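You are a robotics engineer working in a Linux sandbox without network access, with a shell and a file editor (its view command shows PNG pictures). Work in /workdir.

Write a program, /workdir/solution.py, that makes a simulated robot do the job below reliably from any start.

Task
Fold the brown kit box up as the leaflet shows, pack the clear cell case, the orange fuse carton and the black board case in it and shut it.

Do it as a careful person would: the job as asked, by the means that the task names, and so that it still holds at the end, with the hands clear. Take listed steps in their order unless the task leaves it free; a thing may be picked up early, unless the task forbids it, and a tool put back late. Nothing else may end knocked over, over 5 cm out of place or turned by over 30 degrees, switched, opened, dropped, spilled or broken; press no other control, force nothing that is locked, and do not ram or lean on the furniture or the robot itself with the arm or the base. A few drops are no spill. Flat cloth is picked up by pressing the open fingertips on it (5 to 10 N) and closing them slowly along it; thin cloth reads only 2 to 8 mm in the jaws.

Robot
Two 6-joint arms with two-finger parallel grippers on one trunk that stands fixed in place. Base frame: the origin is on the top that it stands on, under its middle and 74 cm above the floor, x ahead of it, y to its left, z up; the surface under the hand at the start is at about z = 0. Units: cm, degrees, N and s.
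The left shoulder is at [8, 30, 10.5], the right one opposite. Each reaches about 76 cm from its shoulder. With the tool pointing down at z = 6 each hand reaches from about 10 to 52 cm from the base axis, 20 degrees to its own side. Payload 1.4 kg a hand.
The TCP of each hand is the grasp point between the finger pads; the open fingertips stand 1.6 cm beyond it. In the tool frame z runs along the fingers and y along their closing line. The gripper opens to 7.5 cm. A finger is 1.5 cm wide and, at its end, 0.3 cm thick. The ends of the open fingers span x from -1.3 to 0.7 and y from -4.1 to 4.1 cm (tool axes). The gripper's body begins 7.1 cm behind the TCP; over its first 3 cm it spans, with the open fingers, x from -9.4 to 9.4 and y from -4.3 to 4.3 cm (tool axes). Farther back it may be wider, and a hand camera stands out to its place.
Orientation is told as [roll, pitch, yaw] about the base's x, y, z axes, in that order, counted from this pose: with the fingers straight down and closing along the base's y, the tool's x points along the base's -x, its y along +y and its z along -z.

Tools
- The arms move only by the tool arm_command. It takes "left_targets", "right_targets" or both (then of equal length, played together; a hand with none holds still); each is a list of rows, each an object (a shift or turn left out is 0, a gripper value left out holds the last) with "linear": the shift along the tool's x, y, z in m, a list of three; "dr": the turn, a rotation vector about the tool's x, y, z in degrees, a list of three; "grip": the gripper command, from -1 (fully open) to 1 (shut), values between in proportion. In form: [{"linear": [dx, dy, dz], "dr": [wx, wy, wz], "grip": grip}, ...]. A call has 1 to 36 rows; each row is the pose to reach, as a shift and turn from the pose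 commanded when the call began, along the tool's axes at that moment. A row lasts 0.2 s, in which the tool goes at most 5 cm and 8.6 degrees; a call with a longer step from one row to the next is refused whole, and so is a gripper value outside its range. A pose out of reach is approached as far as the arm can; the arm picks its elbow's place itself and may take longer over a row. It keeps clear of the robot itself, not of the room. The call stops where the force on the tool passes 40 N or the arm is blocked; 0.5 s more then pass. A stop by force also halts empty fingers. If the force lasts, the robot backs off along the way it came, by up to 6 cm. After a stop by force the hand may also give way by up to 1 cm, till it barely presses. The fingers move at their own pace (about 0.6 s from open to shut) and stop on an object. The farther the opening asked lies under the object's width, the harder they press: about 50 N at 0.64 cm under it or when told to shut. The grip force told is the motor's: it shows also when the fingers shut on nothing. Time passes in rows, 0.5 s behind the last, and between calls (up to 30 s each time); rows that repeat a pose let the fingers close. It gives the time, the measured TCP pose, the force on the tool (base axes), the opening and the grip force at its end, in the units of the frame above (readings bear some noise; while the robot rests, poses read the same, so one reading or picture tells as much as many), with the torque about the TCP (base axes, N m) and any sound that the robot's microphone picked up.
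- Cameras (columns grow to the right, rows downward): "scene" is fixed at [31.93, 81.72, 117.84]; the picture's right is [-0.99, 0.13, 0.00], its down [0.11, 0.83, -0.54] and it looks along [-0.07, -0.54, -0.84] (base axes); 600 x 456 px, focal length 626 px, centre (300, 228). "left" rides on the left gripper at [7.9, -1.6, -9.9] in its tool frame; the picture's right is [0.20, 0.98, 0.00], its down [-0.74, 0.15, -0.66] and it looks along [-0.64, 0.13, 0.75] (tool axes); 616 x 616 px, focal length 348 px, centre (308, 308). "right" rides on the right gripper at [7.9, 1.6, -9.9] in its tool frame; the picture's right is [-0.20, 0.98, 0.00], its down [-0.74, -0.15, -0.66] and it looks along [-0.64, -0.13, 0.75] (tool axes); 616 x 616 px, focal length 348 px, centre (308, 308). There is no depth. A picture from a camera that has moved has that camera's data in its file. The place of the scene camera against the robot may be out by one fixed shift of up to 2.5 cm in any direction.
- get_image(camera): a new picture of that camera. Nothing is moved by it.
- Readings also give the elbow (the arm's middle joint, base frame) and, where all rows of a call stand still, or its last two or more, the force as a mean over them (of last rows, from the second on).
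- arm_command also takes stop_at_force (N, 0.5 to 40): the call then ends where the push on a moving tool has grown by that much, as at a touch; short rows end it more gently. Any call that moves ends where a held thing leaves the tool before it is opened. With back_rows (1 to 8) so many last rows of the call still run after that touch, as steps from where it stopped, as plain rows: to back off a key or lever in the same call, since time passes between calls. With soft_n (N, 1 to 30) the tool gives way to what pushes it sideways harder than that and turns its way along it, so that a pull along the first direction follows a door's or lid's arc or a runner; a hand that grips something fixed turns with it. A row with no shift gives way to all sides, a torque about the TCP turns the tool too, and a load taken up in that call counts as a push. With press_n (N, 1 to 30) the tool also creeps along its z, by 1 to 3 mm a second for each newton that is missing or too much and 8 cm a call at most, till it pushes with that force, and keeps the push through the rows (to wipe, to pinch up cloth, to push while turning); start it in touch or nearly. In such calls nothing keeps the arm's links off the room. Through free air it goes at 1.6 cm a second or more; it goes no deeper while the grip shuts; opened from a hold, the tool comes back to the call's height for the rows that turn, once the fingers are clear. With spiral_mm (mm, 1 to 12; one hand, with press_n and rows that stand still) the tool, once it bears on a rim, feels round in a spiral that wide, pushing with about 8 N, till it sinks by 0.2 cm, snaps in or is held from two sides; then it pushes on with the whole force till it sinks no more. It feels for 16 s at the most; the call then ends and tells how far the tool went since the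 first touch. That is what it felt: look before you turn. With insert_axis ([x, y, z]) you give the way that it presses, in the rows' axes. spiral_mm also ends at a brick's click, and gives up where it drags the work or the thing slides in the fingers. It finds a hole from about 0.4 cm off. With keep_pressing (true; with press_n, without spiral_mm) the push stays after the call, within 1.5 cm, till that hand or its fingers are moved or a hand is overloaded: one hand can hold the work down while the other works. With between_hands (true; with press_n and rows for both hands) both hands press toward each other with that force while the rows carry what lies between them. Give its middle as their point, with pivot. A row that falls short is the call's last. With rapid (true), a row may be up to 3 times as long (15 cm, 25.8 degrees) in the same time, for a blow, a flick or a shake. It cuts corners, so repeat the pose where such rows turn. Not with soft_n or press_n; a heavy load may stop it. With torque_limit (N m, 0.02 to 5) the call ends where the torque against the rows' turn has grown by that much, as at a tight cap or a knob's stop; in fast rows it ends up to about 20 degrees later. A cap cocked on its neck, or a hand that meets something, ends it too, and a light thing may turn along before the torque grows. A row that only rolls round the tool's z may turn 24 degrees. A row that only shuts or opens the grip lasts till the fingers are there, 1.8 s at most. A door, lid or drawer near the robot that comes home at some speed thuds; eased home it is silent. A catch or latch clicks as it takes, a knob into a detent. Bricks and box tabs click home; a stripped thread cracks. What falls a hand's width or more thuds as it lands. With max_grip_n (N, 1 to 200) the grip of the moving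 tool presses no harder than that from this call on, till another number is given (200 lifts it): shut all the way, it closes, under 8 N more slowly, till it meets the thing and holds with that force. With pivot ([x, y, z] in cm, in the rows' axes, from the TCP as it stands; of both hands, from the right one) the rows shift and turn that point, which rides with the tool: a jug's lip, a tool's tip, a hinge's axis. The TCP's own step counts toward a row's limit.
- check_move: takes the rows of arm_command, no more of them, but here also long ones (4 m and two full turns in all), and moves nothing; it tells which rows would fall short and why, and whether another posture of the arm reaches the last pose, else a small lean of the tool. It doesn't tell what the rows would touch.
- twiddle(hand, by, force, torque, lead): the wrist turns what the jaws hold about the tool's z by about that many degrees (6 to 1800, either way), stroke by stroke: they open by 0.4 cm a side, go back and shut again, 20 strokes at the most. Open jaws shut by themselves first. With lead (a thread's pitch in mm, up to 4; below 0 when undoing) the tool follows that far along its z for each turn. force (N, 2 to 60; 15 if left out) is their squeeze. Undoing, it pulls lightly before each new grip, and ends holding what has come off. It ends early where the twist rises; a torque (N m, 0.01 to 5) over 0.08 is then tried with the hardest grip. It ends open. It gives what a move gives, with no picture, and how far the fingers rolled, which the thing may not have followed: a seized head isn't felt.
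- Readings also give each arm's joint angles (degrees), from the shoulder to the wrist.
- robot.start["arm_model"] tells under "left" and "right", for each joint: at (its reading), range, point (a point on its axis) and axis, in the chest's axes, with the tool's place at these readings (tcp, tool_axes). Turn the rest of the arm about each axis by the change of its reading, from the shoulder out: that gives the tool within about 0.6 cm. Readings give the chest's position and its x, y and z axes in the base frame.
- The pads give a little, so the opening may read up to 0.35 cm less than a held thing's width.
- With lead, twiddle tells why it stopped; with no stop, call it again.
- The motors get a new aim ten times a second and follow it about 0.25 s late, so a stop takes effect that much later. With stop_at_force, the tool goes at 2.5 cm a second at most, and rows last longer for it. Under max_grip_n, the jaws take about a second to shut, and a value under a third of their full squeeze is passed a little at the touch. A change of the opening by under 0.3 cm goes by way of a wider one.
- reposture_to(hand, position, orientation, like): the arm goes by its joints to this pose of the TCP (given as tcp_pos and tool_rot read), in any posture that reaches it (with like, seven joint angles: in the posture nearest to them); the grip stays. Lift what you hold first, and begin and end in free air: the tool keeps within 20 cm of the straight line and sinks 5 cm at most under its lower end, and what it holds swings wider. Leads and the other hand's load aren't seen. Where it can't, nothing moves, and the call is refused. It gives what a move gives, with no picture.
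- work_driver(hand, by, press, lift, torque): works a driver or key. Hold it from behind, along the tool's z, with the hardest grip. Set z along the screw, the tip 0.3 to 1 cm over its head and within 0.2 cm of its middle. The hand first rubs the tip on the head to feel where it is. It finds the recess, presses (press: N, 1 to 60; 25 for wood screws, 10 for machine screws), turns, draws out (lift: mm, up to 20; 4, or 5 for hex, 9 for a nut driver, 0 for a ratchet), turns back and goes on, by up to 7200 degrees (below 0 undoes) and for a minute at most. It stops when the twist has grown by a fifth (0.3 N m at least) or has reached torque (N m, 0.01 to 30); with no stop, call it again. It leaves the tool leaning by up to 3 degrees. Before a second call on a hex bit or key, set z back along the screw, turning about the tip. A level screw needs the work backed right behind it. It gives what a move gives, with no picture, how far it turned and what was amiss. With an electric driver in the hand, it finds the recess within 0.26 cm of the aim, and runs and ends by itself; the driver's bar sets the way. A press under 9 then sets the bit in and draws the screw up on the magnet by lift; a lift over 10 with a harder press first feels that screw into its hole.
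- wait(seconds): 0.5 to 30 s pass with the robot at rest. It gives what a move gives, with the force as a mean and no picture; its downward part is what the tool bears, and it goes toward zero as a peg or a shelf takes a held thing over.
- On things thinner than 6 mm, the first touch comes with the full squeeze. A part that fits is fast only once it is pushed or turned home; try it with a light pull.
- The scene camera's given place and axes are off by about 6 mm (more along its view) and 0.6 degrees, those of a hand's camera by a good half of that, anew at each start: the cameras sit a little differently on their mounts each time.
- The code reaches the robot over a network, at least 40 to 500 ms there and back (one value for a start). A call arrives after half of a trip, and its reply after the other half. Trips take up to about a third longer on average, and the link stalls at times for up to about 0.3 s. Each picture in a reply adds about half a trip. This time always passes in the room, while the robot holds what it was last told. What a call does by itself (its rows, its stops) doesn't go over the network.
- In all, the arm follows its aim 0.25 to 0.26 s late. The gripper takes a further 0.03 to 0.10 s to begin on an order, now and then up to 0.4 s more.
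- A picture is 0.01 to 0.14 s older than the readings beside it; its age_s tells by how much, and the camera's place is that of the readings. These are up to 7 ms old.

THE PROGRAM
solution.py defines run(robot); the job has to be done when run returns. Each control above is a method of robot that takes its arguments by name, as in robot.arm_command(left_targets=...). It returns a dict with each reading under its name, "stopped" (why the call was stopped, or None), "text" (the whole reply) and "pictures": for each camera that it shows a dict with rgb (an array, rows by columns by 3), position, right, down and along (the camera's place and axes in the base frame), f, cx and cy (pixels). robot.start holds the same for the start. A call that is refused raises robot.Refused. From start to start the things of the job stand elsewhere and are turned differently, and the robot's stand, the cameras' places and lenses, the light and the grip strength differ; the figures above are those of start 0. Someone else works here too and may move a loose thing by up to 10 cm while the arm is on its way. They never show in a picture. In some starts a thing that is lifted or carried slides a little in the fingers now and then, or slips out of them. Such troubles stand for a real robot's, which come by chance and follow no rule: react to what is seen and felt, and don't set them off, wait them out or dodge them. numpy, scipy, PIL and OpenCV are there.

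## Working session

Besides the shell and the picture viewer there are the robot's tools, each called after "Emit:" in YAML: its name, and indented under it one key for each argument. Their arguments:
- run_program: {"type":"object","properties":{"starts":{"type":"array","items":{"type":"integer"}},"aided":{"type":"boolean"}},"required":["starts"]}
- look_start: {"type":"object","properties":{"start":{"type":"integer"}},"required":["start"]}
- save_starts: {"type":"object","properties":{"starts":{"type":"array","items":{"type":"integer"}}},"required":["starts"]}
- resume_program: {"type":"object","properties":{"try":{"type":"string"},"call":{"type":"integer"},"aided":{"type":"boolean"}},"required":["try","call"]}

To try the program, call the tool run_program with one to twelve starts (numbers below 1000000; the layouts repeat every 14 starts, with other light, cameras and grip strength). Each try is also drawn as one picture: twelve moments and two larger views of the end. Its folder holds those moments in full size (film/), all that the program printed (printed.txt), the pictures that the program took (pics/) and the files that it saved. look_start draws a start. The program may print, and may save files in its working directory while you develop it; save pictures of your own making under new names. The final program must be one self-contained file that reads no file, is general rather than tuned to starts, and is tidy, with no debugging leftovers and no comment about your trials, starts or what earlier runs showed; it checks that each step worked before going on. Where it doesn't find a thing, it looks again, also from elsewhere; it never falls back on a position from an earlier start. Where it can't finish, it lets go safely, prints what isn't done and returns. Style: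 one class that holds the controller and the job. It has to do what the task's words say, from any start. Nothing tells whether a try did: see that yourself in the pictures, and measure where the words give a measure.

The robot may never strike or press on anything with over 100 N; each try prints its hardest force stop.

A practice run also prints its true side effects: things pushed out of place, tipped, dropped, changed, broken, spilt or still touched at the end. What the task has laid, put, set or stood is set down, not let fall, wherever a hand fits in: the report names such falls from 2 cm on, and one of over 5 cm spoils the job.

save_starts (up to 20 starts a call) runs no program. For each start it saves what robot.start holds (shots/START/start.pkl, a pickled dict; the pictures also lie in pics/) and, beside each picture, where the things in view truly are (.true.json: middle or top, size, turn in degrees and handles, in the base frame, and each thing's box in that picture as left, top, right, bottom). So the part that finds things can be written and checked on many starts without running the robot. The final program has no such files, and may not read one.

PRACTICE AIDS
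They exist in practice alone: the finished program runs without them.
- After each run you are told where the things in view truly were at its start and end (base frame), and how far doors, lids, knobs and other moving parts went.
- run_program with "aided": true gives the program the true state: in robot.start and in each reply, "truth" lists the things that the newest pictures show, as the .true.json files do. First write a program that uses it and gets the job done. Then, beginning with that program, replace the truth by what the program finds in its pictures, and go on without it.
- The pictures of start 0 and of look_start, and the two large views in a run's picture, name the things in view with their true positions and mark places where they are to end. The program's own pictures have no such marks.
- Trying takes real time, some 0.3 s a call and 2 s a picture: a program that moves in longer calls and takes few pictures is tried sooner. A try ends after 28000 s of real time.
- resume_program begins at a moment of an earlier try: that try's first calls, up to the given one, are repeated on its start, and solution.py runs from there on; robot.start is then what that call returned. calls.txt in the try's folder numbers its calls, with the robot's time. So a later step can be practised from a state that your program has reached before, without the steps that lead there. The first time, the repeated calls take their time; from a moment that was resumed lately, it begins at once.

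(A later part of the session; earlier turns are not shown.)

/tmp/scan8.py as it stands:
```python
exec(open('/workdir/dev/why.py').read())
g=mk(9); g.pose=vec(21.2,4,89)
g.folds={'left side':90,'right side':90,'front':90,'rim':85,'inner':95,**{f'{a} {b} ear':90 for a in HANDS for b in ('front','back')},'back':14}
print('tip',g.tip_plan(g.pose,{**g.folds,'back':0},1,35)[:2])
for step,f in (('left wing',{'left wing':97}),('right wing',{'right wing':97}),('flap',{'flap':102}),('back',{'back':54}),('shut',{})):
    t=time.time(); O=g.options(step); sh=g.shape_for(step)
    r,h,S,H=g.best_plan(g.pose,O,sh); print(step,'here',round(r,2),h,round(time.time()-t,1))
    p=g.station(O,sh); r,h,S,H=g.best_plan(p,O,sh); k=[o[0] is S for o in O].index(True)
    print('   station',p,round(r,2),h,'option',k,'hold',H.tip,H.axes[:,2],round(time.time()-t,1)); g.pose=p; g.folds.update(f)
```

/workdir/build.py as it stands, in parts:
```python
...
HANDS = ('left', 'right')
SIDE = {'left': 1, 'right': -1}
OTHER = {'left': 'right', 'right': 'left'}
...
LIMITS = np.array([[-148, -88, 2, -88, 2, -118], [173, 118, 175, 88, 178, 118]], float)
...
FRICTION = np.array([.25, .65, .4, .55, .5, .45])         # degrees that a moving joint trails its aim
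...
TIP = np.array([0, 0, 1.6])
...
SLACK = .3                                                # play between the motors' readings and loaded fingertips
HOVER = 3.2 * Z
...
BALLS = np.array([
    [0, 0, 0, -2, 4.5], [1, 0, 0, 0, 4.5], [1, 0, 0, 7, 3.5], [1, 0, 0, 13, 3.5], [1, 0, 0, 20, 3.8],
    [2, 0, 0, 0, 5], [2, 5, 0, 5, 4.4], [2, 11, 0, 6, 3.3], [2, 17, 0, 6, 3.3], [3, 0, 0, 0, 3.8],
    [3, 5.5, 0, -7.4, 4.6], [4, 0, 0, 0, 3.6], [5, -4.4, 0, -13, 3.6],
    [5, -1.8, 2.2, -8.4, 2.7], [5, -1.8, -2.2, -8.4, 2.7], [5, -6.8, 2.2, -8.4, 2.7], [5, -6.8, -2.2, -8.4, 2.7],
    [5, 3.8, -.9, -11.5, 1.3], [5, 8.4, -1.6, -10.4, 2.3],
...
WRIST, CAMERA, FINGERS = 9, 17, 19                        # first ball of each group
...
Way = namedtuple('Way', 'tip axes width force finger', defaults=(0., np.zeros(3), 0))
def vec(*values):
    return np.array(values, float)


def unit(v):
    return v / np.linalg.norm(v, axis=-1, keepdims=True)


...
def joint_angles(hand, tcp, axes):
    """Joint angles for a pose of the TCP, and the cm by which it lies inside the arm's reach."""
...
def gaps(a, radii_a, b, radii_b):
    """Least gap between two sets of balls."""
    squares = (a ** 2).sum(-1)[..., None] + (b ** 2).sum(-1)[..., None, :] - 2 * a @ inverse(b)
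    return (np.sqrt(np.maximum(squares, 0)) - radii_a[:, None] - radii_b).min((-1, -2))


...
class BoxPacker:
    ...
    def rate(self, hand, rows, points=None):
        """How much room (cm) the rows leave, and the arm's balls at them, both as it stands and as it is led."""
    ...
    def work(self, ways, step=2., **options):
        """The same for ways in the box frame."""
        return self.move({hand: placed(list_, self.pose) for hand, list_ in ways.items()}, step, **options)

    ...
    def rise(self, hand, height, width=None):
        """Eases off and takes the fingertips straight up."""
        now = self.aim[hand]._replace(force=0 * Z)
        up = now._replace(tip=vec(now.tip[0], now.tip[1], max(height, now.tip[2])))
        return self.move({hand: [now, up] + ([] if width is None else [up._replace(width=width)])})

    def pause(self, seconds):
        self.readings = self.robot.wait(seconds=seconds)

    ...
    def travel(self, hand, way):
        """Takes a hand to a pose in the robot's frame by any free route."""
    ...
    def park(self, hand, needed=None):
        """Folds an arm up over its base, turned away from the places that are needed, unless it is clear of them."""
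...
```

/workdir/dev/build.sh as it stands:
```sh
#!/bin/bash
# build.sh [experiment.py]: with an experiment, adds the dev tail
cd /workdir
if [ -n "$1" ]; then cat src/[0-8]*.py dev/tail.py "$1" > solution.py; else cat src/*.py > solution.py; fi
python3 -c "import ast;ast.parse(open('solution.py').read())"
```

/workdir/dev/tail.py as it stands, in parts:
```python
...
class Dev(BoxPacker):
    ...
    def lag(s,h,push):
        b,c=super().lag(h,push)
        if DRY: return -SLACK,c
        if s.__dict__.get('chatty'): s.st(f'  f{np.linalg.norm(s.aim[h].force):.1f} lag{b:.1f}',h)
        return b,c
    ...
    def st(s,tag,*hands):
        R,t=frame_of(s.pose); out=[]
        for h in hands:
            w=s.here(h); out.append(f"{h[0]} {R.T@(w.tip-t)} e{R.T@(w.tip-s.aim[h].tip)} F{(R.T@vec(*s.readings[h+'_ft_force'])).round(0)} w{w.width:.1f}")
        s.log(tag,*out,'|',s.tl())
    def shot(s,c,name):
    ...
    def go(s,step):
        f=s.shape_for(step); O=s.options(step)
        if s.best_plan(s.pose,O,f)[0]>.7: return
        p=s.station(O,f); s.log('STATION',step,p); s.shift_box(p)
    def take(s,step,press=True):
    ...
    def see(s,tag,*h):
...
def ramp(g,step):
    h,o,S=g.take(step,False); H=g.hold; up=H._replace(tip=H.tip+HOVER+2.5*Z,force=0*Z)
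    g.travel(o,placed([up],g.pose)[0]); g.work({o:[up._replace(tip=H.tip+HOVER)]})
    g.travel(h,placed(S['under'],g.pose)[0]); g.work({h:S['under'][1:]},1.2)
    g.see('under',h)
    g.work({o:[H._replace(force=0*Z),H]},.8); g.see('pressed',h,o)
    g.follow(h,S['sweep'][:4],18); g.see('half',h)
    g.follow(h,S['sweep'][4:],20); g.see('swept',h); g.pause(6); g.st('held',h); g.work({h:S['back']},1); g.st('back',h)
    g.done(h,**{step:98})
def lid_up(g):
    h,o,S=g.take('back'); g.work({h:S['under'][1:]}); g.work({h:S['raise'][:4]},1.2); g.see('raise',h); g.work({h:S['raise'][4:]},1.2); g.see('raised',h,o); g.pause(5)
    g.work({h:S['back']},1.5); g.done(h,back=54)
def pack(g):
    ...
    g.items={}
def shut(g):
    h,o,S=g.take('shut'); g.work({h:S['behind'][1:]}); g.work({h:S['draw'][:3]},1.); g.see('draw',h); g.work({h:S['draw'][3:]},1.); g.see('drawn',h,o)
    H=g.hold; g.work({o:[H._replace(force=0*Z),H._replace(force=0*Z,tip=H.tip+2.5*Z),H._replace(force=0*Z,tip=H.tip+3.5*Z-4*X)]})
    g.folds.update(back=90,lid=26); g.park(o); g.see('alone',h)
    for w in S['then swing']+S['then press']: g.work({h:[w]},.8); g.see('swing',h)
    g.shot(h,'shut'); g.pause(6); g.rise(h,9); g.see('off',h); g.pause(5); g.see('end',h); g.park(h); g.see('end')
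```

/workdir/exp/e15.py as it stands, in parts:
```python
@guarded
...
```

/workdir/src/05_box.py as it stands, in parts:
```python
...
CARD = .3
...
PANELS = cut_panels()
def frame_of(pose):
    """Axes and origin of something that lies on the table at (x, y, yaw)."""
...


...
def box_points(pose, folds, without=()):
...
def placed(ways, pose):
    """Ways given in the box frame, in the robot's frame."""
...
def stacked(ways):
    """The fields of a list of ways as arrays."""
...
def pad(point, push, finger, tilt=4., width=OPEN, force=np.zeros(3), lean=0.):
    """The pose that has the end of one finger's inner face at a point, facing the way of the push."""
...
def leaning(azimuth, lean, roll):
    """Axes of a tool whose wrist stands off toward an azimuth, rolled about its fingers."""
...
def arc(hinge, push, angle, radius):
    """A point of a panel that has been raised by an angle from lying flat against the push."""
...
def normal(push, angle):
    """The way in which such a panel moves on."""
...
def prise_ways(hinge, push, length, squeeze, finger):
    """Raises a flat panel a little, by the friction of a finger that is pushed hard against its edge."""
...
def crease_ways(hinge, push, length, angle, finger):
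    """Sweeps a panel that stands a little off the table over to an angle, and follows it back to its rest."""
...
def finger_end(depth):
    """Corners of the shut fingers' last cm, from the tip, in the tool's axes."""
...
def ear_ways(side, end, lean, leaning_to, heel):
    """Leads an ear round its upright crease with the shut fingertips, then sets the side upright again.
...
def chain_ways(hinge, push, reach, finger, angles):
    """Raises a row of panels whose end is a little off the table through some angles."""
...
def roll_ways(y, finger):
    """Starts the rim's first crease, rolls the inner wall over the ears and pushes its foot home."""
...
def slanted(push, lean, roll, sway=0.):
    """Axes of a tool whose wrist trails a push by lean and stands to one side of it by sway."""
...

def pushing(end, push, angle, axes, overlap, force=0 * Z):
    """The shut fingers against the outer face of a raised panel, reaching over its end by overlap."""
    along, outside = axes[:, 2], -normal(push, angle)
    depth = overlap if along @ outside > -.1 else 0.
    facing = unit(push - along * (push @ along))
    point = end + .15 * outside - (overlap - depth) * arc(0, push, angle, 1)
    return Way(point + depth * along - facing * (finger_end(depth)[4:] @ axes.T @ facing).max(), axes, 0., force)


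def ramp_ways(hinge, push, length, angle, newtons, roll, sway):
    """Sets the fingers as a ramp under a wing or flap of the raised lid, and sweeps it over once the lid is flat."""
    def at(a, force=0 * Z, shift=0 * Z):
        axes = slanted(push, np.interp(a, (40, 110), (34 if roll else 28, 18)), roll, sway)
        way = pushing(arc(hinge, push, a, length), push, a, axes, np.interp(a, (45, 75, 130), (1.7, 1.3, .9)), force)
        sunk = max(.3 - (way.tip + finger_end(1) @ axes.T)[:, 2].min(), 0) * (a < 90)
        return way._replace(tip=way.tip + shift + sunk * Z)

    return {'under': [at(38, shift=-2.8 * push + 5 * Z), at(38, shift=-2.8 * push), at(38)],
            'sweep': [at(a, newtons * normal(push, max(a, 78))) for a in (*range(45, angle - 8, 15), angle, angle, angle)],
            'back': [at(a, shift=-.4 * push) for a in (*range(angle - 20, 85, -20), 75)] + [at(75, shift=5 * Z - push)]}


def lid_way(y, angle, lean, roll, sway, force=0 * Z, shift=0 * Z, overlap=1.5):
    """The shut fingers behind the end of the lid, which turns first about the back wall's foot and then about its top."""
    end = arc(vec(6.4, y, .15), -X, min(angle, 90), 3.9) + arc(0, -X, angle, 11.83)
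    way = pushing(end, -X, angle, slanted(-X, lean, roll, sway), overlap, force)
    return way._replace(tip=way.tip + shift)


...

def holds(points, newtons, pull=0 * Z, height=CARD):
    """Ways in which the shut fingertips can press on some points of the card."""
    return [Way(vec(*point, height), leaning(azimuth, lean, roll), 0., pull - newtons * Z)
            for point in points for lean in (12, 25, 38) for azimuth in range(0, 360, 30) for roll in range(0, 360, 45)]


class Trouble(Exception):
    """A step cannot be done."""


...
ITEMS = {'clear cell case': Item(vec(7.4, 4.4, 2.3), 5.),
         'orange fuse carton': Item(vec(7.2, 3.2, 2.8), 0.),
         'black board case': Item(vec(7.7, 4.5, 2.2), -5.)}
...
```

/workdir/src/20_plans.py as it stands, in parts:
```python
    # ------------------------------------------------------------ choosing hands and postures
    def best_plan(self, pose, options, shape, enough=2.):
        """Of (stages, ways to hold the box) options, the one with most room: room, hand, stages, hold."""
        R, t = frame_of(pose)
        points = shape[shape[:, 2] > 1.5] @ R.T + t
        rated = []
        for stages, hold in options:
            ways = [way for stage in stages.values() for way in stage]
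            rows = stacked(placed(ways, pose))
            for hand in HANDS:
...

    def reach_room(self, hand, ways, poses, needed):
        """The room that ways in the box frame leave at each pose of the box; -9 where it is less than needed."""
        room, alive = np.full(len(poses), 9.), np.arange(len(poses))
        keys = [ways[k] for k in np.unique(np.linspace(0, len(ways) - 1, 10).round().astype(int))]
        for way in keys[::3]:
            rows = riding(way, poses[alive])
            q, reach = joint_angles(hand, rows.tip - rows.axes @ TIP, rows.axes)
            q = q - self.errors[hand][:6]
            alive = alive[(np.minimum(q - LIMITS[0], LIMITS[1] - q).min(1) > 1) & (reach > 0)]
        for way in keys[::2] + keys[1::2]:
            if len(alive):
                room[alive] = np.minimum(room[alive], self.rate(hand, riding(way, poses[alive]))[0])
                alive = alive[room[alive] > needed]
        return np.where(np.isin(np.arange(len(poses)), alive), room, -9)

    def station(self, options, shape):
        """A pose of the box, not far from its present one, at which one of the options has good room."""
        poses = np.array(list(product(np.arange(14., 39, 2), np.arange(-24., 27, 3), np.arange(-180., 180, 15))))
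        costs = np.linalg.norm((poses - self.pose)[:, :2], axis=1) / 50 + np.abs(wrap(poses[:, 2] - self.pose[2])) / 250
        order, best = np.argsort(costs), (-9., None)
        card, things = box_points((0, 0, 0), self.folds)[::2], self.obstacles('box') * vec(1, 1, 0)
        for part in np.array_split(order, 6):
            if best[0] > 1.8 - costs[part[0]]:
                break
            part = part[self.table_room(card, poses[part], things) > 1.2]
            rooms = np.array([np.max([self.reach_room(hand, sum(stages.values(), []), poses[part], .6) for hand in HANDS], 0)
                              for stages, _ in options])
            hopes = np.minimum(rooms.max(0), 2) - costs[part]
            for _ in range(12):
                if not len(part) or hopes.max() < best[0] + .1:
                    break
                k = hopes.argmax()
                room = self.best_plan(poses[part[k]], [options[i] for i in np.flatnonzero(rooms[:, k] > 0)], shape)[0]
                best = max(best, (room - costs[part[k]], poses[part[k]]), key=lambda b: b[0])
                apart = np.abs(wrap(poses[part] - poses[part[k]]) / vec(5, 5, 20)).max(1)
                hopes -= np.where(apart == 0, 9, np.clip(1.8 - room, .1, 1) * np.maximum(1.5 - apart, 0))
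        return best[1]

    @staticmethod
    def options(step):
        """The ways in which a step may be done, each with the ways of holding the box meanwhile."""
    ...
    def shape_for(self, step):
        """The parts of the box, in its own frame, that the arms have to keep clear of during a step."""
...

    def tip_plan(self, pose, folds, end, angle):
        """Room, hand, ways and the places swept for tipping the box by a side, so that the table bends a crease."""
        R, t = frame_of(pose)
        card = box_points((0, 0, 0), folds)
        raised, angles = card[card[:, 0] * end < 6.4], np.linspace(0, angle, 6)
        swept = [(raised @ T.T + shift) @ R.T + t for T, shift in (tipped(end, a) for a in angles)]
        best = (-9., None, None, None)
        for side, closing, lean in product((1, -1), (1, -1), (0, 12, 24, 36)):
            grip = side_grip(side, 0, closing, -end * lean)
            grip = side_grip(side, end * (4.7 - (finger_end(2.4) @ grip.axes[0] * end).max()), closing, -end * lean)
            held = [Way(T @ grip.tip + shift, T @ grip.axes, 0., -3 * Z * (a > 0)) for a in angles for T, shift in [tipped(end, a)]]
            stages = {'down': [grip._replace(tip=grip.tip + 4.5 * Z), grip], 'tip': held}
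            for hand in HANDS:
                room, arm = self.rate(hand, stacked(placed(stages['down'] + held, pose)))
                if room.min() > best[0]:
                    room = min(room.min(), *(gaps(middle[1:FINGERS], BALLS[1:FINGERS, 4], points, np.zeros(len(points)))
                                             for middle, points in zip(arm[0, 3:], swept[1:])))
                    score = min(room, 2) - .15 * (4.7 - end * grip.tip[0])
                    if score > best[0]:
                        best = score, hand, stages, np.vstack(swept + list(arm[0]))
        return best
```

View /workdir/runs/066_start9/film.png

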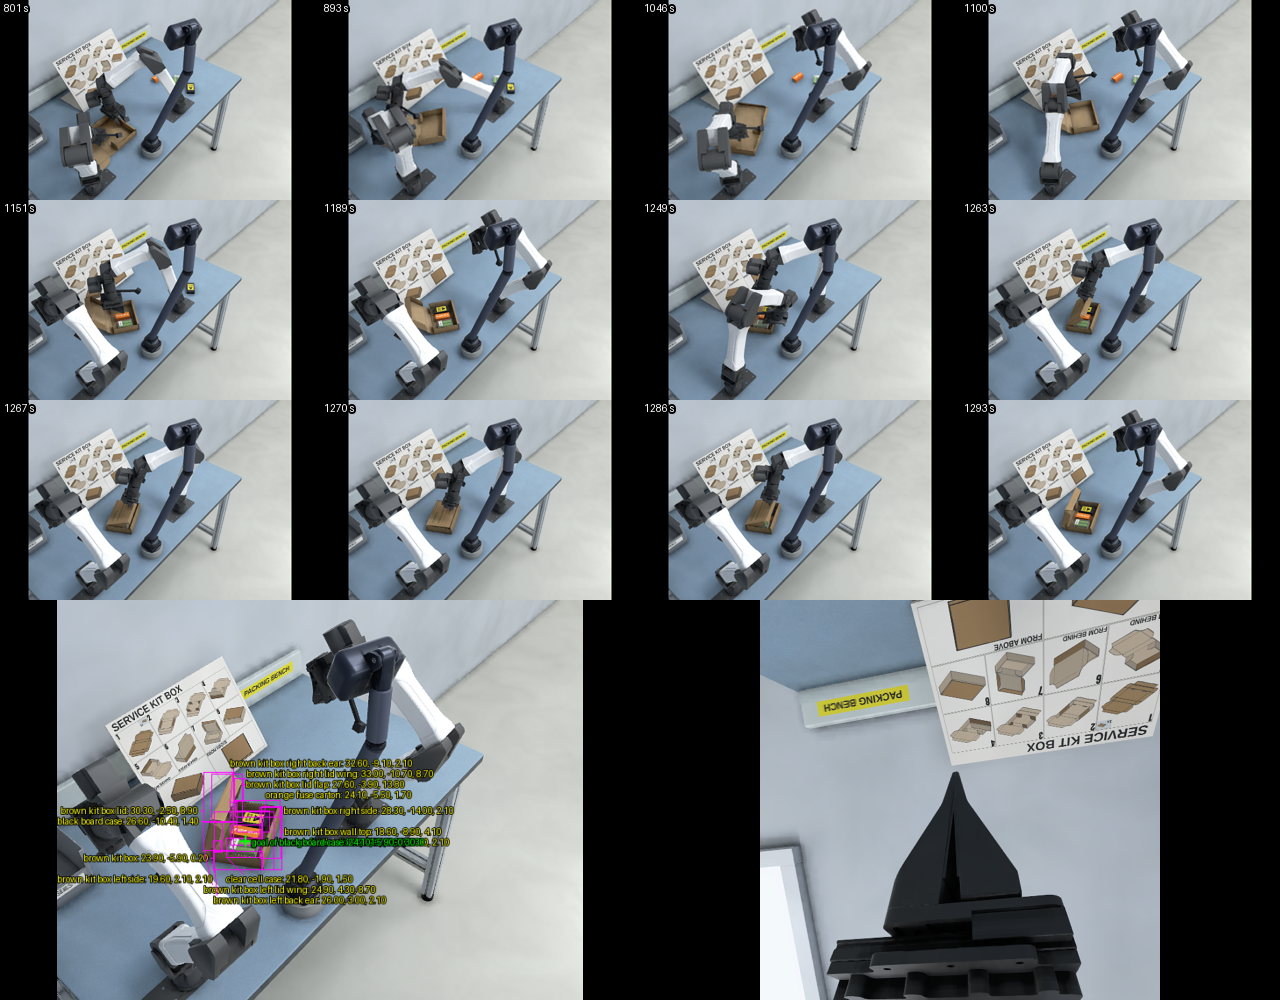

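```bash
cd /workdir; python3 - <<'E'
import cv2,json,numpy as np
d='runs/066_start9/'
a=cv2.imread(d+'shut.png'); b=cv2.imread(d+'pics/559_scene.png')[230:370,170:310]; b=cv2.resize(b,(616,616),interpolation=cv2.INTER_CUBIC)
cv2.imwrite('/tmp/m.png',np.hstack([a,b]))
E
python3 -c "
import cv2; print(cv2.imread('/tmp/leaf.png').shape)"; grep -c . runs/066_start9/calls.txt; cat runs/066_start9/pics/559_scene.json | head -c 1500
```

```text
(986, 1478, 3)
504
{"position": [-52.47, 57.57, 103.65], "right": [-0.7782, -0.628, 0.0], "down": [-0.4274, 0.5296, -0.7327], "along": [0.4601, -0.5702, -0.6806], "f": 626.4, "cx": 300.0, "cy": 228.0, "age_s": 0.045}
```

View /tmp/m.png

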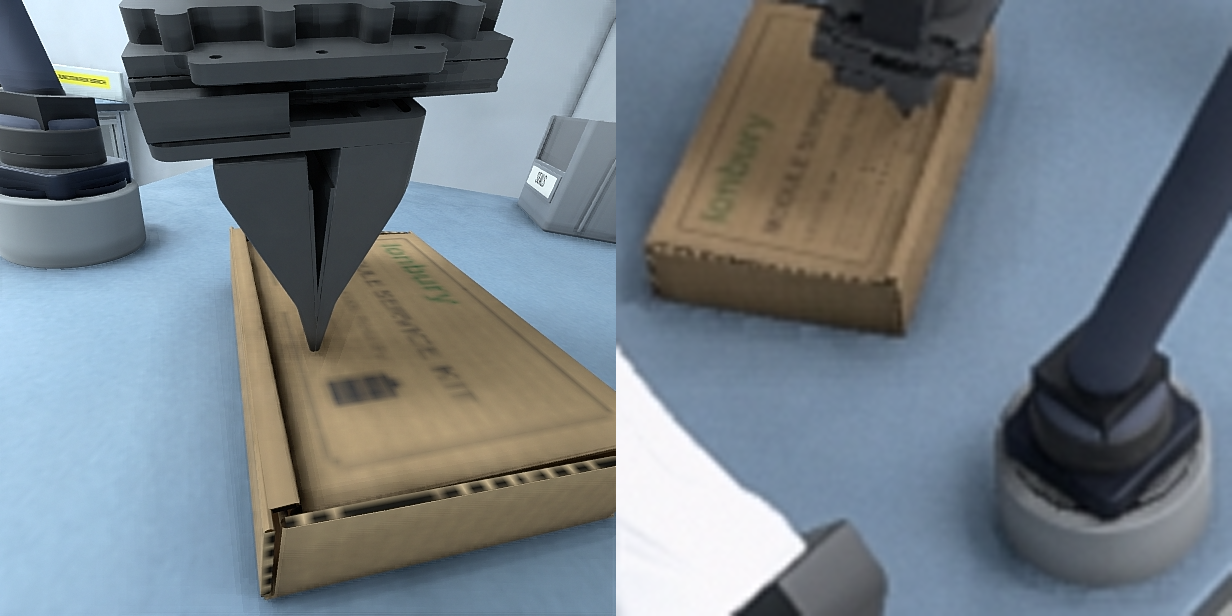

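View /tmp/leaf.png

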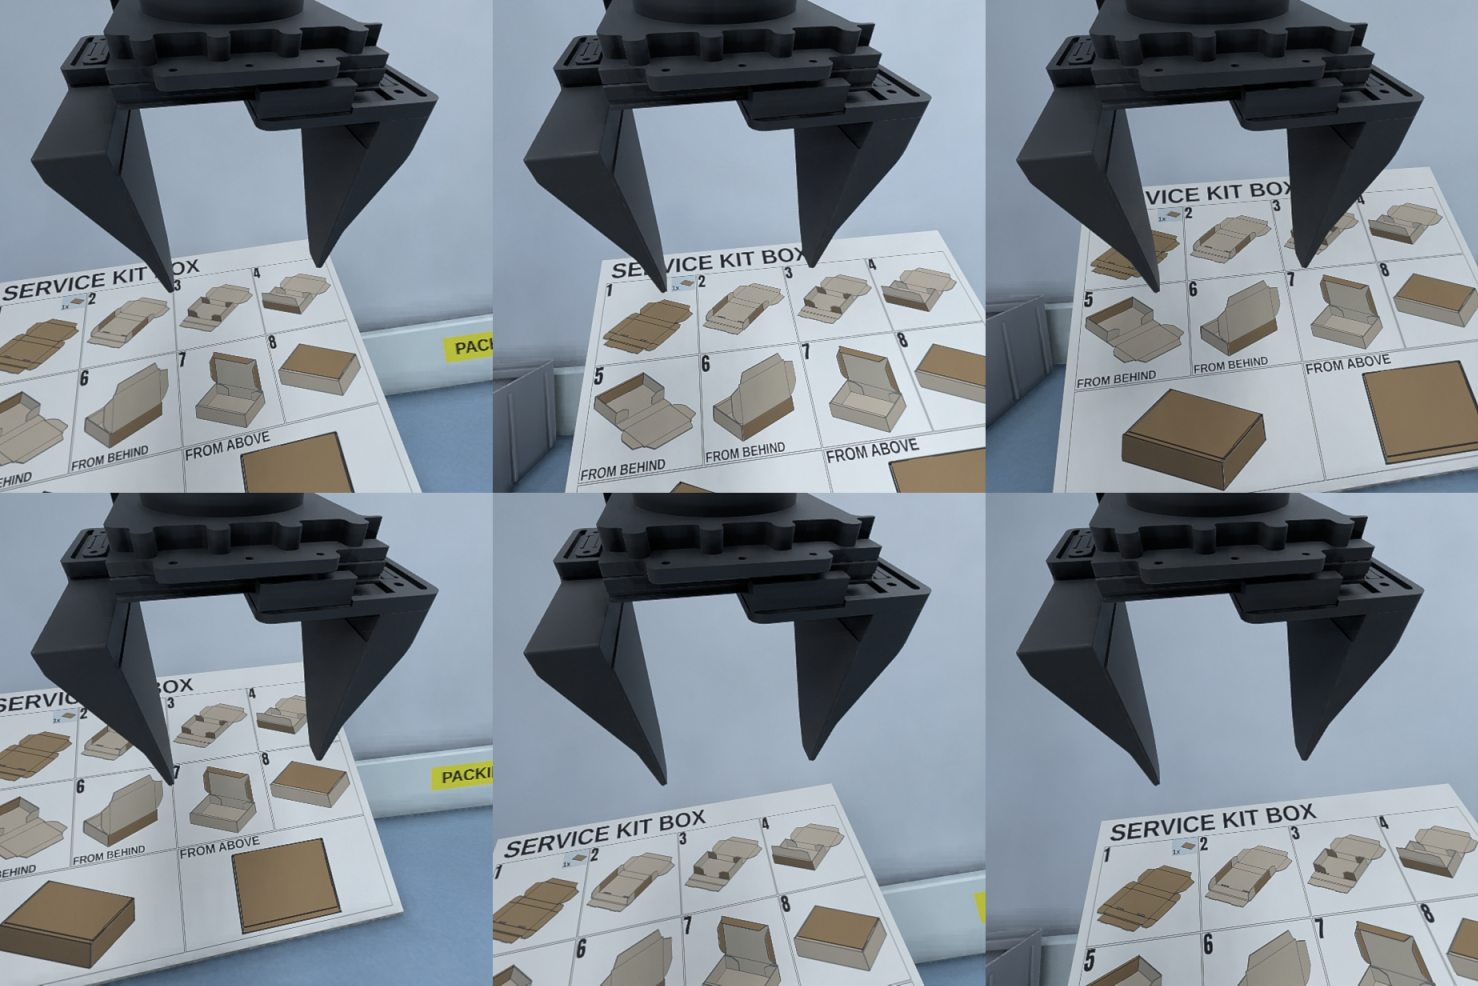

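```bash
cd /workdir; export OMP_NUM_THREADS=1
python3 - <<'E'
s=open('src/05_box.py').read()
a=s.index("def lid_way"); b=s.index("def holds")
s=s[:a]+'''def lid_end(y, angle):
    """A point of the flap's crease; the lid turns first about the back wall's foot and then about its top."""
    return arc(vec(6.4, y, .15), -X, min(angle, 90), 3.9) + arc(0, -X, angle, 11.83)


def back_ways(y, roll, sway):
    """Raises the back wall by the lid's end."""
    def at(a, newtons=0., shift=0 * Z):
        way = pushing(lid_end(y, a), -X, a, slanted(-X, np.interp(a, (20, 90), (20, 12)), roll, sway), 1.8, newtons * normal(-X, a))
        return way._replace(tip=way.tip + shift)

    return {'under': [at(10, shift=1.8 * X + 7 * Z), at(10, shift=1.8 * X)],
            'raise': [at(10, 1)] + [at(a, 2) for a in (22, 35, 50, 65, 80, 92, 100)],
            'back': [at(a, shift=.5 * X) for a in (90, 75, 60, 45)] + [at(42, shift=2 * X + 5 * Z)]}


def shut_ways(y, finger, sway):
    """Draws the lid over with one finger, tucks the flap in with the other and presses the lid home."""
    def on_lid(a, lean):
        inward = arc(0, -X, min(a, 90 + lean) if a < 90 + lean else a, 1) if a >= 90 + lean else arc(0, -X, 90 + lean, 1)
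        return lid_end(y, a) - np.interp(a, (50, 130), (1.8, 2.3)) * inward - .2 * normal(-X, a)

    def at(a, lean, forward=0., down=0., shift=0 * Z, width=5.):
        return pad(on_lid(a, lean) + shift, -X, finger, -lean, width, -forward * X - down * Z, sway)

    def tucking(a, flap, newtons):
        x, _, z = on_lid(a, 0) - (lid_end(y, a) + arc(0, -X, a + flap, 1.7) - .15 * normal(-X, a + flap))
        return at(a, np.degrees(np.arctan2(z, x)), -newtons, 1.5 + newtons / 5, width=np.hypot(x, z))

    return {'behind': [at(42, 12, shift=2 * X + 5 * Z), at(42, 12, shift=1.5 * X)],
            'draw': [at(47, 12), at(62, 15, 1, -.5), at(75, 20, 1.5), at(90, 22, 2, 1), at(104, 22, 2, 2.5), at(116, 22, 1.5, 3)],
            'swing': [at(130, 22, 1, 3), at(143, 20, .5, 2.5), at(154, 18, 0, 1.5)],
            'fold': [tucking(155, 70, 0), tucking(156, 112, 7)],
            'tuck': [tucking(a, 112, 7) for a in (161, 166, 170)],
            'press': [at(170, 28, 0, 3, width=2.8), at(170, 5, 0, 4, width=2.8), at(175, 0, 0, 5, width=1.), at(180, 0, 0, 6, width=0.)]}


def stoppers(y):
    """Ways in which the shut fingertips can stand against the back wall."""
    return [touching(vec(6.55, y, 2.2), -X, leaning(azimuth, lean, roll), 0., -7 * X)
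            for azimuth, lean in ((0, 18), (0, 30), (40, 22), (-40, 22), (40, 35), (-40, 35), (60, 38), (-60, 38))
            for roll in range(0, 360, 30)]


'''+s[b:]
s=s.replace("inward = arc(0, -X, min(a, 90 + lean) if a < 90 + lean else a, 1) if a >= 90 + lean else arc(0, -X, 90 + lean, 1)","inward = arc(0, -X, max(a, 90 + lean), 1)")
a=s.index("def pushing"); b=s.index("def ramp_ways")
s=s[:a]+'''def touching(point, push, axes, depth, force):
    """The shut fingers, at some depth from their tip, against a point."""
    along = axes[:, 2]
    facing = unit(push - along * (push @ along))
    return Way(point + depth * along - facing * (finger_end(depth)[4:] @ axes.T @ facing).max(), axes, 0., force)


def pushing(end, push, angle, axes, overlap, force=0 * Z):
    """The shut fingers against the outer face of a raised panel, reaching over its end by overlap."""
    outside = -normal(push, angle)
    depth = overlap if axes[:, 2] @ outside > -.1 else 0.
    return touching(end + .15 * outside - (overlap - depth) * arc(0, push, angle, 1), push, axes, depth, force)


'''+s[b:]
s=s.replace("class Trouble(Exception):","""# Ways to hold the box (stacked), the standing card to keep clear of, and the stages that the hold lasts for.
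Hold = namedtuple('Hold', 'ways card stages', defaults=(None,))


class Trouble(Exception):""")
open('src/05_box.py','w').write(s)

s=open('src/20_plans.py').read()
a=s.index("    def best_plan"); b=s.index("    def reach_room")
s=s[:a]+'''    def hold_rooms(self, hand, pose, hold):
        """The room that each way of a hold leaves, and the arm's balls at it."""
        R, t = frame_of(pose)
        rows = hold.ways._replace(tip=hold.ways.tip @ R.T + t, axes=R @ hold.ways.axes, force=hold.ways.force @ R.T)
        q, reach = joint_angles(hand, rows.tip - rows.axes @ TIP, rows.axes)
        usable = np.flatnonzero((np.minimum(q - LIMITS[0], LIMITS[1] - q).min(1) > 0) & (reach > 0))
        rows = Way(*(field[usable] for field in rows))
        room, arm = self.rate(hand, rows)
        good = np.flatnonzero(room > -.5)
        usable, room, arm, rows = usable[good], room[good], arm[:, good], Way(*(field[good] for field in rows))
        room = np.minimum(room, self.rate(hand, rows._replace(tip=rows.tip + HOVER, force=0 * rows.force))[0])
        if len(hold.card):
            room = np.minimum(room, gaps(arm[0, :, 1:-4], BALLS[1:-4, 4], hold.card @ R.T + t, np.full(len(hold.card), -.4)))
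        return usable, room, arm

    def best_plan(self, pose, options):
        """Of (stages, holds) options, the one with most room: room, hand, stages and a way for each hold."""
        R, t = frame_of(pose)
        rated = []
        for stages, holds_ in options:
            rows = stacked(placed(sum(stages.values(), []), pose))
            for hand in HANDS:
                room, arm = self.rate(hand, rows)
                rated.append((min(room.min(), 2 + room.min() / 50), hand, stages, holds_, arm))
        best, known = (-1., None, None, None), {}
        for room, hand, stages, holds_, arm in sorted(rated, key=lambda r: -r[0])[:10]:
            if room <= best[0] + .1:
                break
            card, chosen = holds_[0].card @ R.T + t, []
            if len(card):
                room = min(room, gaps(arm[0, :, 1:WRIST + 3], BALLS[1:WRIST + 3, 4], card, np.zeros(len(card))).min())
            names = np.repeat(list(stages), [len(ways) for ways in stages.values()])
            for hold in holds_:
                if (id(hold), hand) not in known:
                    known[id(hold), hand] = self.hold_rooms(OTHER[hand], pose, hold)
                usable, held, holder = known[id(hold), hand]
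                good = np.flatnonzero(held > best[0])
                if room <= best[0] or not len(good):
                    break
                busy = arm[:, np.isin(names, hold.stages or names)][:, ::-2]
                radii = np.tile(BALLS[2:, 4], busy.shape[1])
                apart = np.min([gaps(holder[k, good, 2:], BALLS[2:, 4], busy[k, :, 2:].reshape(-1, 3), radii) for k in (0, 1)], 0)
                scores = np.minimum(np.minimum(held[good], apart - 1), 2) - 1.5 * (1 + hold.ways.axes[usable[good], 2, 2])
                room = min(room, scores.max())
                chosen.append(Way(*(field[usable[good[scores.argmax()]]] for field in hold.ways)))
            if room > best[0] and len(chosen) == len(holds_):
                best = room, hand, stages, chosen
        return best

'''+s[b:]
s=s.replace('def station(self, options, shape):','def station(self, options):').replace('np.flatnonzero(rooms[:, k] > 0)], shape)','np.flatnonzero(rooms[:, k] > 0)])')
a=s.index("    @staticmethod\n    def options"); b=s.index("    def tip_plan")
s=s[:a]+'''    def options(self, step):
        """The ways in which a step may be done, each with the ways of holding the box meanwhile."""
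        def hold(ways, *changes, stages=None):
            card = np.vstack([box_points((0, 0, 0), {**self.folds, **change}) for change in changes or [{step: 0}]])
            return Hold(stacked(ways), card[card[:, 2] > 1.5], stages)

        side, found = SIDE.get(step.split()[0]), []
        rising = [{'back': angle, 'lid': 0} for angle in (50, 90)]
        if step.endswith('side'):
            push = -side * Y
            for spot in (-3, 0, 3):
                hinge = PANELS[step].hinge + spot * X
                held = hold(holds([hinge + span * push for span in (10.5, 13.5, 16.5)], 27, -5 * push))
                found += [({**prise_ways(hinge, push, 3.88, 16, f), **crease_ways(hinge, push, 3.88, 152, f)}, [held]) for f in (1, -1)]
        elif step.endswith('ear'):
            end = -1 if 'front' in step else 1
            held = hold(holds([(-end * 2, -side * 4), (-end * 2, side * 3), (-9, 0), (13, 4), (13, -4), (19, 0)], 12))
            found = [(ear_ways(side, end, lean, toward, heel), [held])
                     for lean, toward in ((12, 10), (16, 10), (20, -25), (20, 45), (26, 10), (28, -35), (28, 55))
                     for heel in ((65, 85), (35, 85), (0, 85), (-45, 90), (65, 130))]
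        elif step == 'front':
            held = hold(holds([(2, -3), (2, 3), (3.5, 0)], 20, -2 * X))
            found = [({**chain_ways(vec(-6.4, .6 * f, .15), X, 8.15, f, (14, 32, 50, 70, 90)), **roll_ways(.6 * f, f)}, [held])
                     for f in (1, -1)]
        elif step.endswith(('wing', 'flap')):
            angle, newtons, spots, spans = (152, 3.5, (-1.2, 1.2), (6, 8.5, 11)) if side else (124, 6.5, (-3, 0, 3), (5, 6.5))
            push = -PANELS[step].outward
            for spot in spots:
                hinge = PANELS[step].hinge + spot * np.cross(push, Z)
                held = hold(holds([hinge + span * push for span in spans], 25, -3 * push), {'back': 0, 'lid': 0, step: 0})
                found += [(ramp_ways(hinge, push, 3.04, angle, newtons, roll, sway), [held])
                          for roll in (-90, 0, 90) for sway in (-18, 0, 18)]
        elif step == 'back':
            held = hold(holds([(-1.5, -4), (-1.5, 4), (1, -4), (1, 4)], 16), *rising, {'back': 90, 'lid': 12})
            found = [(back_ways(3 * s, roll * s, sway * s), [held]) for s in (1, -1) for roll in (-90, 0) for sway in (20, 34)]
        elif step == 'shut':
            held = hold(sum((holds([(-1, item.slot)], 12, height=item.size[2] + CARD) for item in ITEMS.values()), []),
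                        *rising, {'back': 90, 'lid': 26}, stages=['behind', 'draw'])
            for y in (2, -2):
                backed = hold(stoppers(y), {'back': 90, 'lid': 64}, stages=['fold', 'tuck', 'press'])
                found += [(shut_ways(y, f, sway), [held, backed]) for f in (1, -1) for sway in (-30, -15, 0, 15, 30)]
        return [option for option in found if option[0]]

'''+s[b:]
open('src/20_plans.py','w').write(s)
s=open('src/05_box.py').read()
s=s.replace("Way(vec(*point, height), leaning","Way(vec(point[0], point[1], height), leaning")
open('src/05_box.py','w').write(s)
s=open('dev/tail.py').read()
s=s.replace("f=s.shape_for(step); O=s.options(step)","O=s.options(step)").replace("s.best_plan(s.pose,O,f)","s.best_plan(s.pose,O)").replace("s.station(O,f)","s.station(O)")
s=s.replace("""        f=s.shape_for(step)
        room,hand,stages,hold=s.best_plan(s.pose,s.options(step),f)""","""        room,hand,stages,s.holds=s.best_plan(s.pose,s.options(step)); hold=s.holds[0]""")
a=s.index("def shut(g)")
s=s[:a]+'''def shut(g):
    h,o,S=g.take('shut'); g.work({h:S['behind'][1:]}); g.work({h:S['draw']},1.); g.see('drawn',h,o)
    H,B=g.holds; g.work({o:[H._replace(force=0*Z),H._replace(force=0*Z,tip=H.tip+2.5*Z),H._replace(force=0*Z,tip=H.tip+3.5*Z-4*X)]})
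    g.folds.update(back=90,lid=26); g.park(o); g.work({h:S['swing']},1.); g.see('swung',h); g.folds.update(lid=64)
    free=B._replace(force=0*Z); up=free._replace(tip=B.tip+HOVER+X); g.travel(o,placed([up],g.pose)[0]); g.work({o:[free._replace(tip=B.tip+X),free]},.6); g.st('stopper',o)
    g.work({h:S['fold'][:1]},.4); g.see('cradle',h); extra=0; push=frame_of(g.pose)[0]@X
    for k,w in enumerate(S['fold'][1:]*3+S['tuck']):
        g.work({h:[w._replace(force=w.force+extra*X)],o:[B._replace(force=B.force-extra*X)]},.4)
        (a,ca),(b,cb)=g.lag(h,push),g.lag(o,-push); g.see(f'tuck {extra:.1f} lag {a:.1f} {b:.1f}',h,o); extra=np.clip(extra+.8*(a+b+SLACK)/(ca+cb),-4,7)
        if k in (2,5): g.shot(h,f'tuck{k}')
    g.work({h:S['press'][:1],o:[free]},.4); g.see('eased',h)
    for w in S['press'][1:]: g.work({h:[w]},.5); g.see('press',h)
    g.work({o:[up]}); g.pause(6); g.rise(h,9); g.shot(h,'shut'); g.st('off',h); g.pause(20); g.park(h); g.park(o); g.see('end')
'''
open('dev/tail.py','w').write(s)
s=open('/tmp/scan8.py').read()
s=s.replace("; sh=g.shape_for(step)","").replace(",O,sh)",",O)").replace("(O,sh)","(O)").replace("H.tip,H.axes[:,2]","[(x.tip,x.axes[:,2]) for x in H]").replace("'flap':102","'flap':75")
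open('/tmp/scan8.py','w').write(s)
E
python3 /tmp/scan8.py
```

```text
tip (np.float64(1.8972945019229506), 'left')
left wing here -1.0 None 0.4
   station [22.  3. 45.] 1.86 left option 10 hold [(array([16.1,  0.2,  0.3]), array([ 0.21,  0.37, -0.91]))] 2.3
right wing here -1.0 None 0.4
   station [16.  3. 15.] 1.97 right option 6 hold [(array([16.1, -0.2,  0.3]), array([-0.1 , -0.18, -0.98]))] 1.7
flap here -1.0 None 0.5
   station [ 16. -12.  45.] 1.86 left option 20 hold [(array([15.63,  3.  ,  0.3 ]), array([ 0.42, -0.  , -0.91]))] 2.3
back here 0.34 left 0.7
   station [ 28. -12. 135.] 1.48 left option 4 hold [(array([1. , 4. , 0.3]), array([ 0.21, -0.  , -0.98]))] 15.8
shut here -0.57 right 0.4
   station [  28.  -12. -165.] 0.97 left option 15 hold [(array([-1. ,  5. ,  2.6]), array([ 0.21, -0.37, -0.91])), (array([ 7.16, -2.12,  1.93]), array([-0.44, -0.37, -0.82]))] 26.2
```

```bash
cd /workdir; export OMP_NUM_THREADS=1; sed -i "s/g.done(h,\*\*{step:98})/g.done(h,**{step:75 if step=='flap' else 91})/; s/g.done(h,back=54)/g.done(h,back=47)/" dev/tail.py; dev/build.sh exp/e15.py && time python3 dev/dry.py 9; cut -c1-150 /tmp/dry/log.txt | grep -E 'TIP|PLAN|STATION|TROUBLE|PACK|packed|tuck|cradle|press ' | sed 's/ box\[.*//'
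```

```text
#7 t8 TIP 1.9 left [ 4.  -9.4  1.3] [ 0.2  0.  -1. ]
#14 t26 STATION left wing [22.  3. 45.]
#20 t35 PLAN left wing 1.9 left [16.1 13.5  5.4] 0 hold [16.1  0.2  0.3] [ 0.2  0.4 -0.9]
#41 t82 STATION right wing [16.  3. 15.]
#46 t92 PLAN right wing 2.0 right [ 16.6 -13.5   5.6] 0 hold [16.1 -0.2  0.3] [-0.1 -0.2 -1. ]
#66 t129 STATION flap [ 16. -12.  45.]
#72 t141 PLAN flap 1.9 left [26.9  2.5  5.6] 0 hold [15.6  3.   0.3] [ 0.4 -0.  -0.9]
#90 t179 STATION back [ 28. -12. 135.]
#98 t193 PLAN back 1.5 left [23.6 -2.4  8. ] 0 hold [1.  4.  0.3] [ 0.2 -0.  -1. ]
#117 t249 PACK
#123 t268 packed clear cell case | 
#129 t284 packed orange fuse carton | 
#141 t313 packed black board case | 
#142 t316 PLAN shut 0.7 right [18.2 -2.  13.2] 1 hold [-1.   5.   2.6] [ 0.3 -0.5 -0.8]
#153 t350 cradle r [-4.2 -2.   7.7] e[-0.3 -0.  -0.4] F[ 1. -0. -0.] w3.5 | 
#154 t352 tuck 0.0 lag -0.3 -0.3 r [ 0.1 -2.2  9.7] e[ 3.5 -0.2  2. ] F[ 1. -0. -0.] w2.6 l [ 3.6 -1.5  3. ] e[-3.2  0.5  0.9] F[-1.  0. -1.] w0.0 |  
#155 t353 tuck -0.2 lag -0.3 -0.3 r [-0.  -2.2  9.6] e[ 3.4 -0.2  1.9] F[ 1. -0. -0.] w2.6 l [ 3.7 -1.6  2.9] e[-3.1  0.4  0.9] F[-1.  0. -1.] w0.0 | 
#156 t353 tuck -0.4 lag -0.3 -0.3 r [-0.2 -2.1  9.5] e[ 3.3 -0.1  1.8] F[ 1. -0. -0.] w2.6 l [ 3.7 -1.6  2.9] e[-3.   0.4  0.8] F[-1.  0. -1.] w0.0 | 
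#158 t355 tuck -0.6 lag -0.3 -0.3 r [-1.  -2.1  8.6] e[ 2.7 -0.1  1.8] F[ 1. -0. -0.] w2.6 l [ 3.8 -1.6  2.9] e[-2.9  0.4  0.8] F[-1.  0. -1.] w0.0 | 
#159 t356 tuck -0.8 lag -0.3 -0.3 r [-1.8 -2.1  7.6] e[ 2.1 -0.1  1.7] F[ 1. -0. -0.] w2.6 l [ 3.9 -1.6  2.8] e[-2.8  0.4  0.8] F[-1.  0. -1.] w0.0 | 
#160 t357 tuck -1.1 lag -0.3 -0.3 r [-2.3 -2.1  6.6] e[ 1.7 -0.1  1.5] F[ 1. -0. -0.] w2.6 l [ 4.  -1.6  2.8] e[-2.8  0.4  0.7] F[-1.  0. -1.] w0.0 | 
#163 t359 press r [-5.2 -2.   5. ] e[-0.9  0.  -0.8] F[ 1. -0. -0.] w2.8 | 
#164 t360 press r [-4.2 -2.   4.2] e[-0.6  0.  -0.9] F[ 1. -0. -0.] w1.0 | 
#165 t361 press r [-3.8 -2.   2.9] e[-0.6  0.  -1.4] F[ 1. -0. -0.] w0.0 | 
real	0m32.629s
user	0m26.382s
sys	0m4.492s
```

Emit:
resume_program:
  try: "056_start9"
  call: 289
  aided: true

```text
start 9: the program ran to its end; ended at 1311 s after 220 calls; force stops 0; side effects: kit box lid is still touched; kit box flap is still touched; picture: runs/067_start9/film.png
truly, at the start (base frame, cm): brown kit box middle [20.9, -14.1, 0.2], turned 139.0 degrees; clear cell case middle [0.9, -11.5, 1.2], turned 148.0 degrees; brown kit box inside top [20.8, -14.3, 0.3], turned 139.0 degrees; orange fuse carton middle [20.2, 21.5, 1.4], turned -114.0 degrees; black board case middle [10.8, -47.2, 1.1], turned 38.0 degrees; parts bin middle [53.5, 35.0, 6.3], turned -90.0 degrees; brown kit box left side middle [29.2, -21.5, 0.2], turned to 0.0 degrees (shut 90.0, open 0.0); brown kit box left front ear middle [34.8, -15.1, 0.2], turned to 0.0 degrees (shut 90.0, open 0.0); brown kit box left back ear middle [23.7, -27.7, 0.2], turned to 0.0 degrees (shut 90.0, open 0.0); leaflet middle [54.7, -15.6, 13.3], turned -85.0 degrees; brown kit box left lid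 wing middle [17.6, -33.2, 0.2], turned to 0.0 degrees (shut 90.0, open 0.0); brown kit box front wall middle [26.4, -7.8, 0.2], turned to -0.0 degrees (shut 90.0, open 0.0); brown kit box back wall middle [15.3, -20.4, 0.2], turned to -0.0 degrees (shut 90.0, open 0.0); brown kit box wall top middle [27.9, -6.1, 0.2], turned to -0.0 degrees (shut 90.0, open 0.0); brown kit box inner wall middle [29.4, -4.4, 0.2], turned to 0.0 degrees (shut 90.0, open 0.0); brown kit box lid middle [10.2, -26.3, 0.2], turned to -0.0 degrees (shut 90.0, open 0.0)
truly, at the end (base frame, cm): brown kit box middle [28.1, -31.0, 15.2], turned 2.0 degrees; brown kit box inside top [28.0, -31.2, 15.4], turned 2.0 degrees; brown kit box lid middle [19.1, -30.0, 28.7], turned to -0.7 degrees (shut 90.0, open 0.0); brown kit box lid flap middle [16.7, -29.9, 32.3], turned to 172.0 degrees (shut 90.0, open 0.0); brown kit box right lid wing middle [27.1, -30.7, 34.3], turned to 45.0 degrees (shut 90.0, open 0.0); brown kit box back wall middle [23.5, -30.5, 22.2], turned to -0.1 degrees (shut 90.0, open 0.0); brown kit box left lid wing middle [10.9, -31.4, 23.7], turned to 49.5 degrees (shut 90.0, open 0.0); brown kit box right back ear middle [30.5, -32.4, 24.2], turned to 89.2 degrees (shut 90.0, open 0.0); brown kit box left back ear middle [19.0, -32.8, 16.5], turned to 92.3 degrees (shut 90.0, open 0.0); brown kit box right side middle [35.7, -32.7, 20.4], turned to 89.9 degrees (shut 90.0, open 0.0); brown kit box left side middle [20.5, -33.3, 10.3], turned to 90.1 degrees (shut 90.0, open 0.0); brown kit box inner wall middle [31.3, -33.4, 10.6], turned to 96.7 degrees (shut 90.0, open 0.0); brown kit box wall top middle [31.4, -35.3, 10.4], turned to 83.3 degrees (shut 90.0, open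 0.0); parts bin middle [53.5, 35.0, 6.3], turned -90.0 degrees; leaflet middle [54.9, -15.6, 13.3], turned -86.0 degrees
truly, parts that move: brown kit box left side turns from 90 (shut) to 0 (open) degrees: 0 at the start, 0 to 90.4 on the way, 90.1 at the end; brown kit box left front ear turns from 90 (shut) to 0 (open) degrees: 0 at the start, 0 to 0 on the way, 0 at the end; brown kit box left back ear turns from 90 (shut) to 0 (open) degrees: 0 at the start, 0 to 92.9 on the way, 92.3 at the end; brown kit box left lid wing turns from 90 (shut) to 0 (open) degrees: 0 at the start, 0 to 50 on the way, 49.5 at the end; brown kit box front wall turns from 90 (shut) to 0 (open) degrees: -0 at the start, -0 to 89.3 on the way, 89.3 at the end; brown kit box back wall turns from 90 (shut) to 0 (open) degrees: -0 at the start, -0.1 to 90.8 on the way, -0.1 at the end; brown kit box wall top turns from 90 (shut) to 0 (open) degrees: -0 at the start, -0 to 83.3 on the way, 83.3 at the end; brown kit box inner wall turns from 90 (shut) to 0 (open) degrees: 0 at the start, 0 to 96.7 on the way, 96.7 at the end
```

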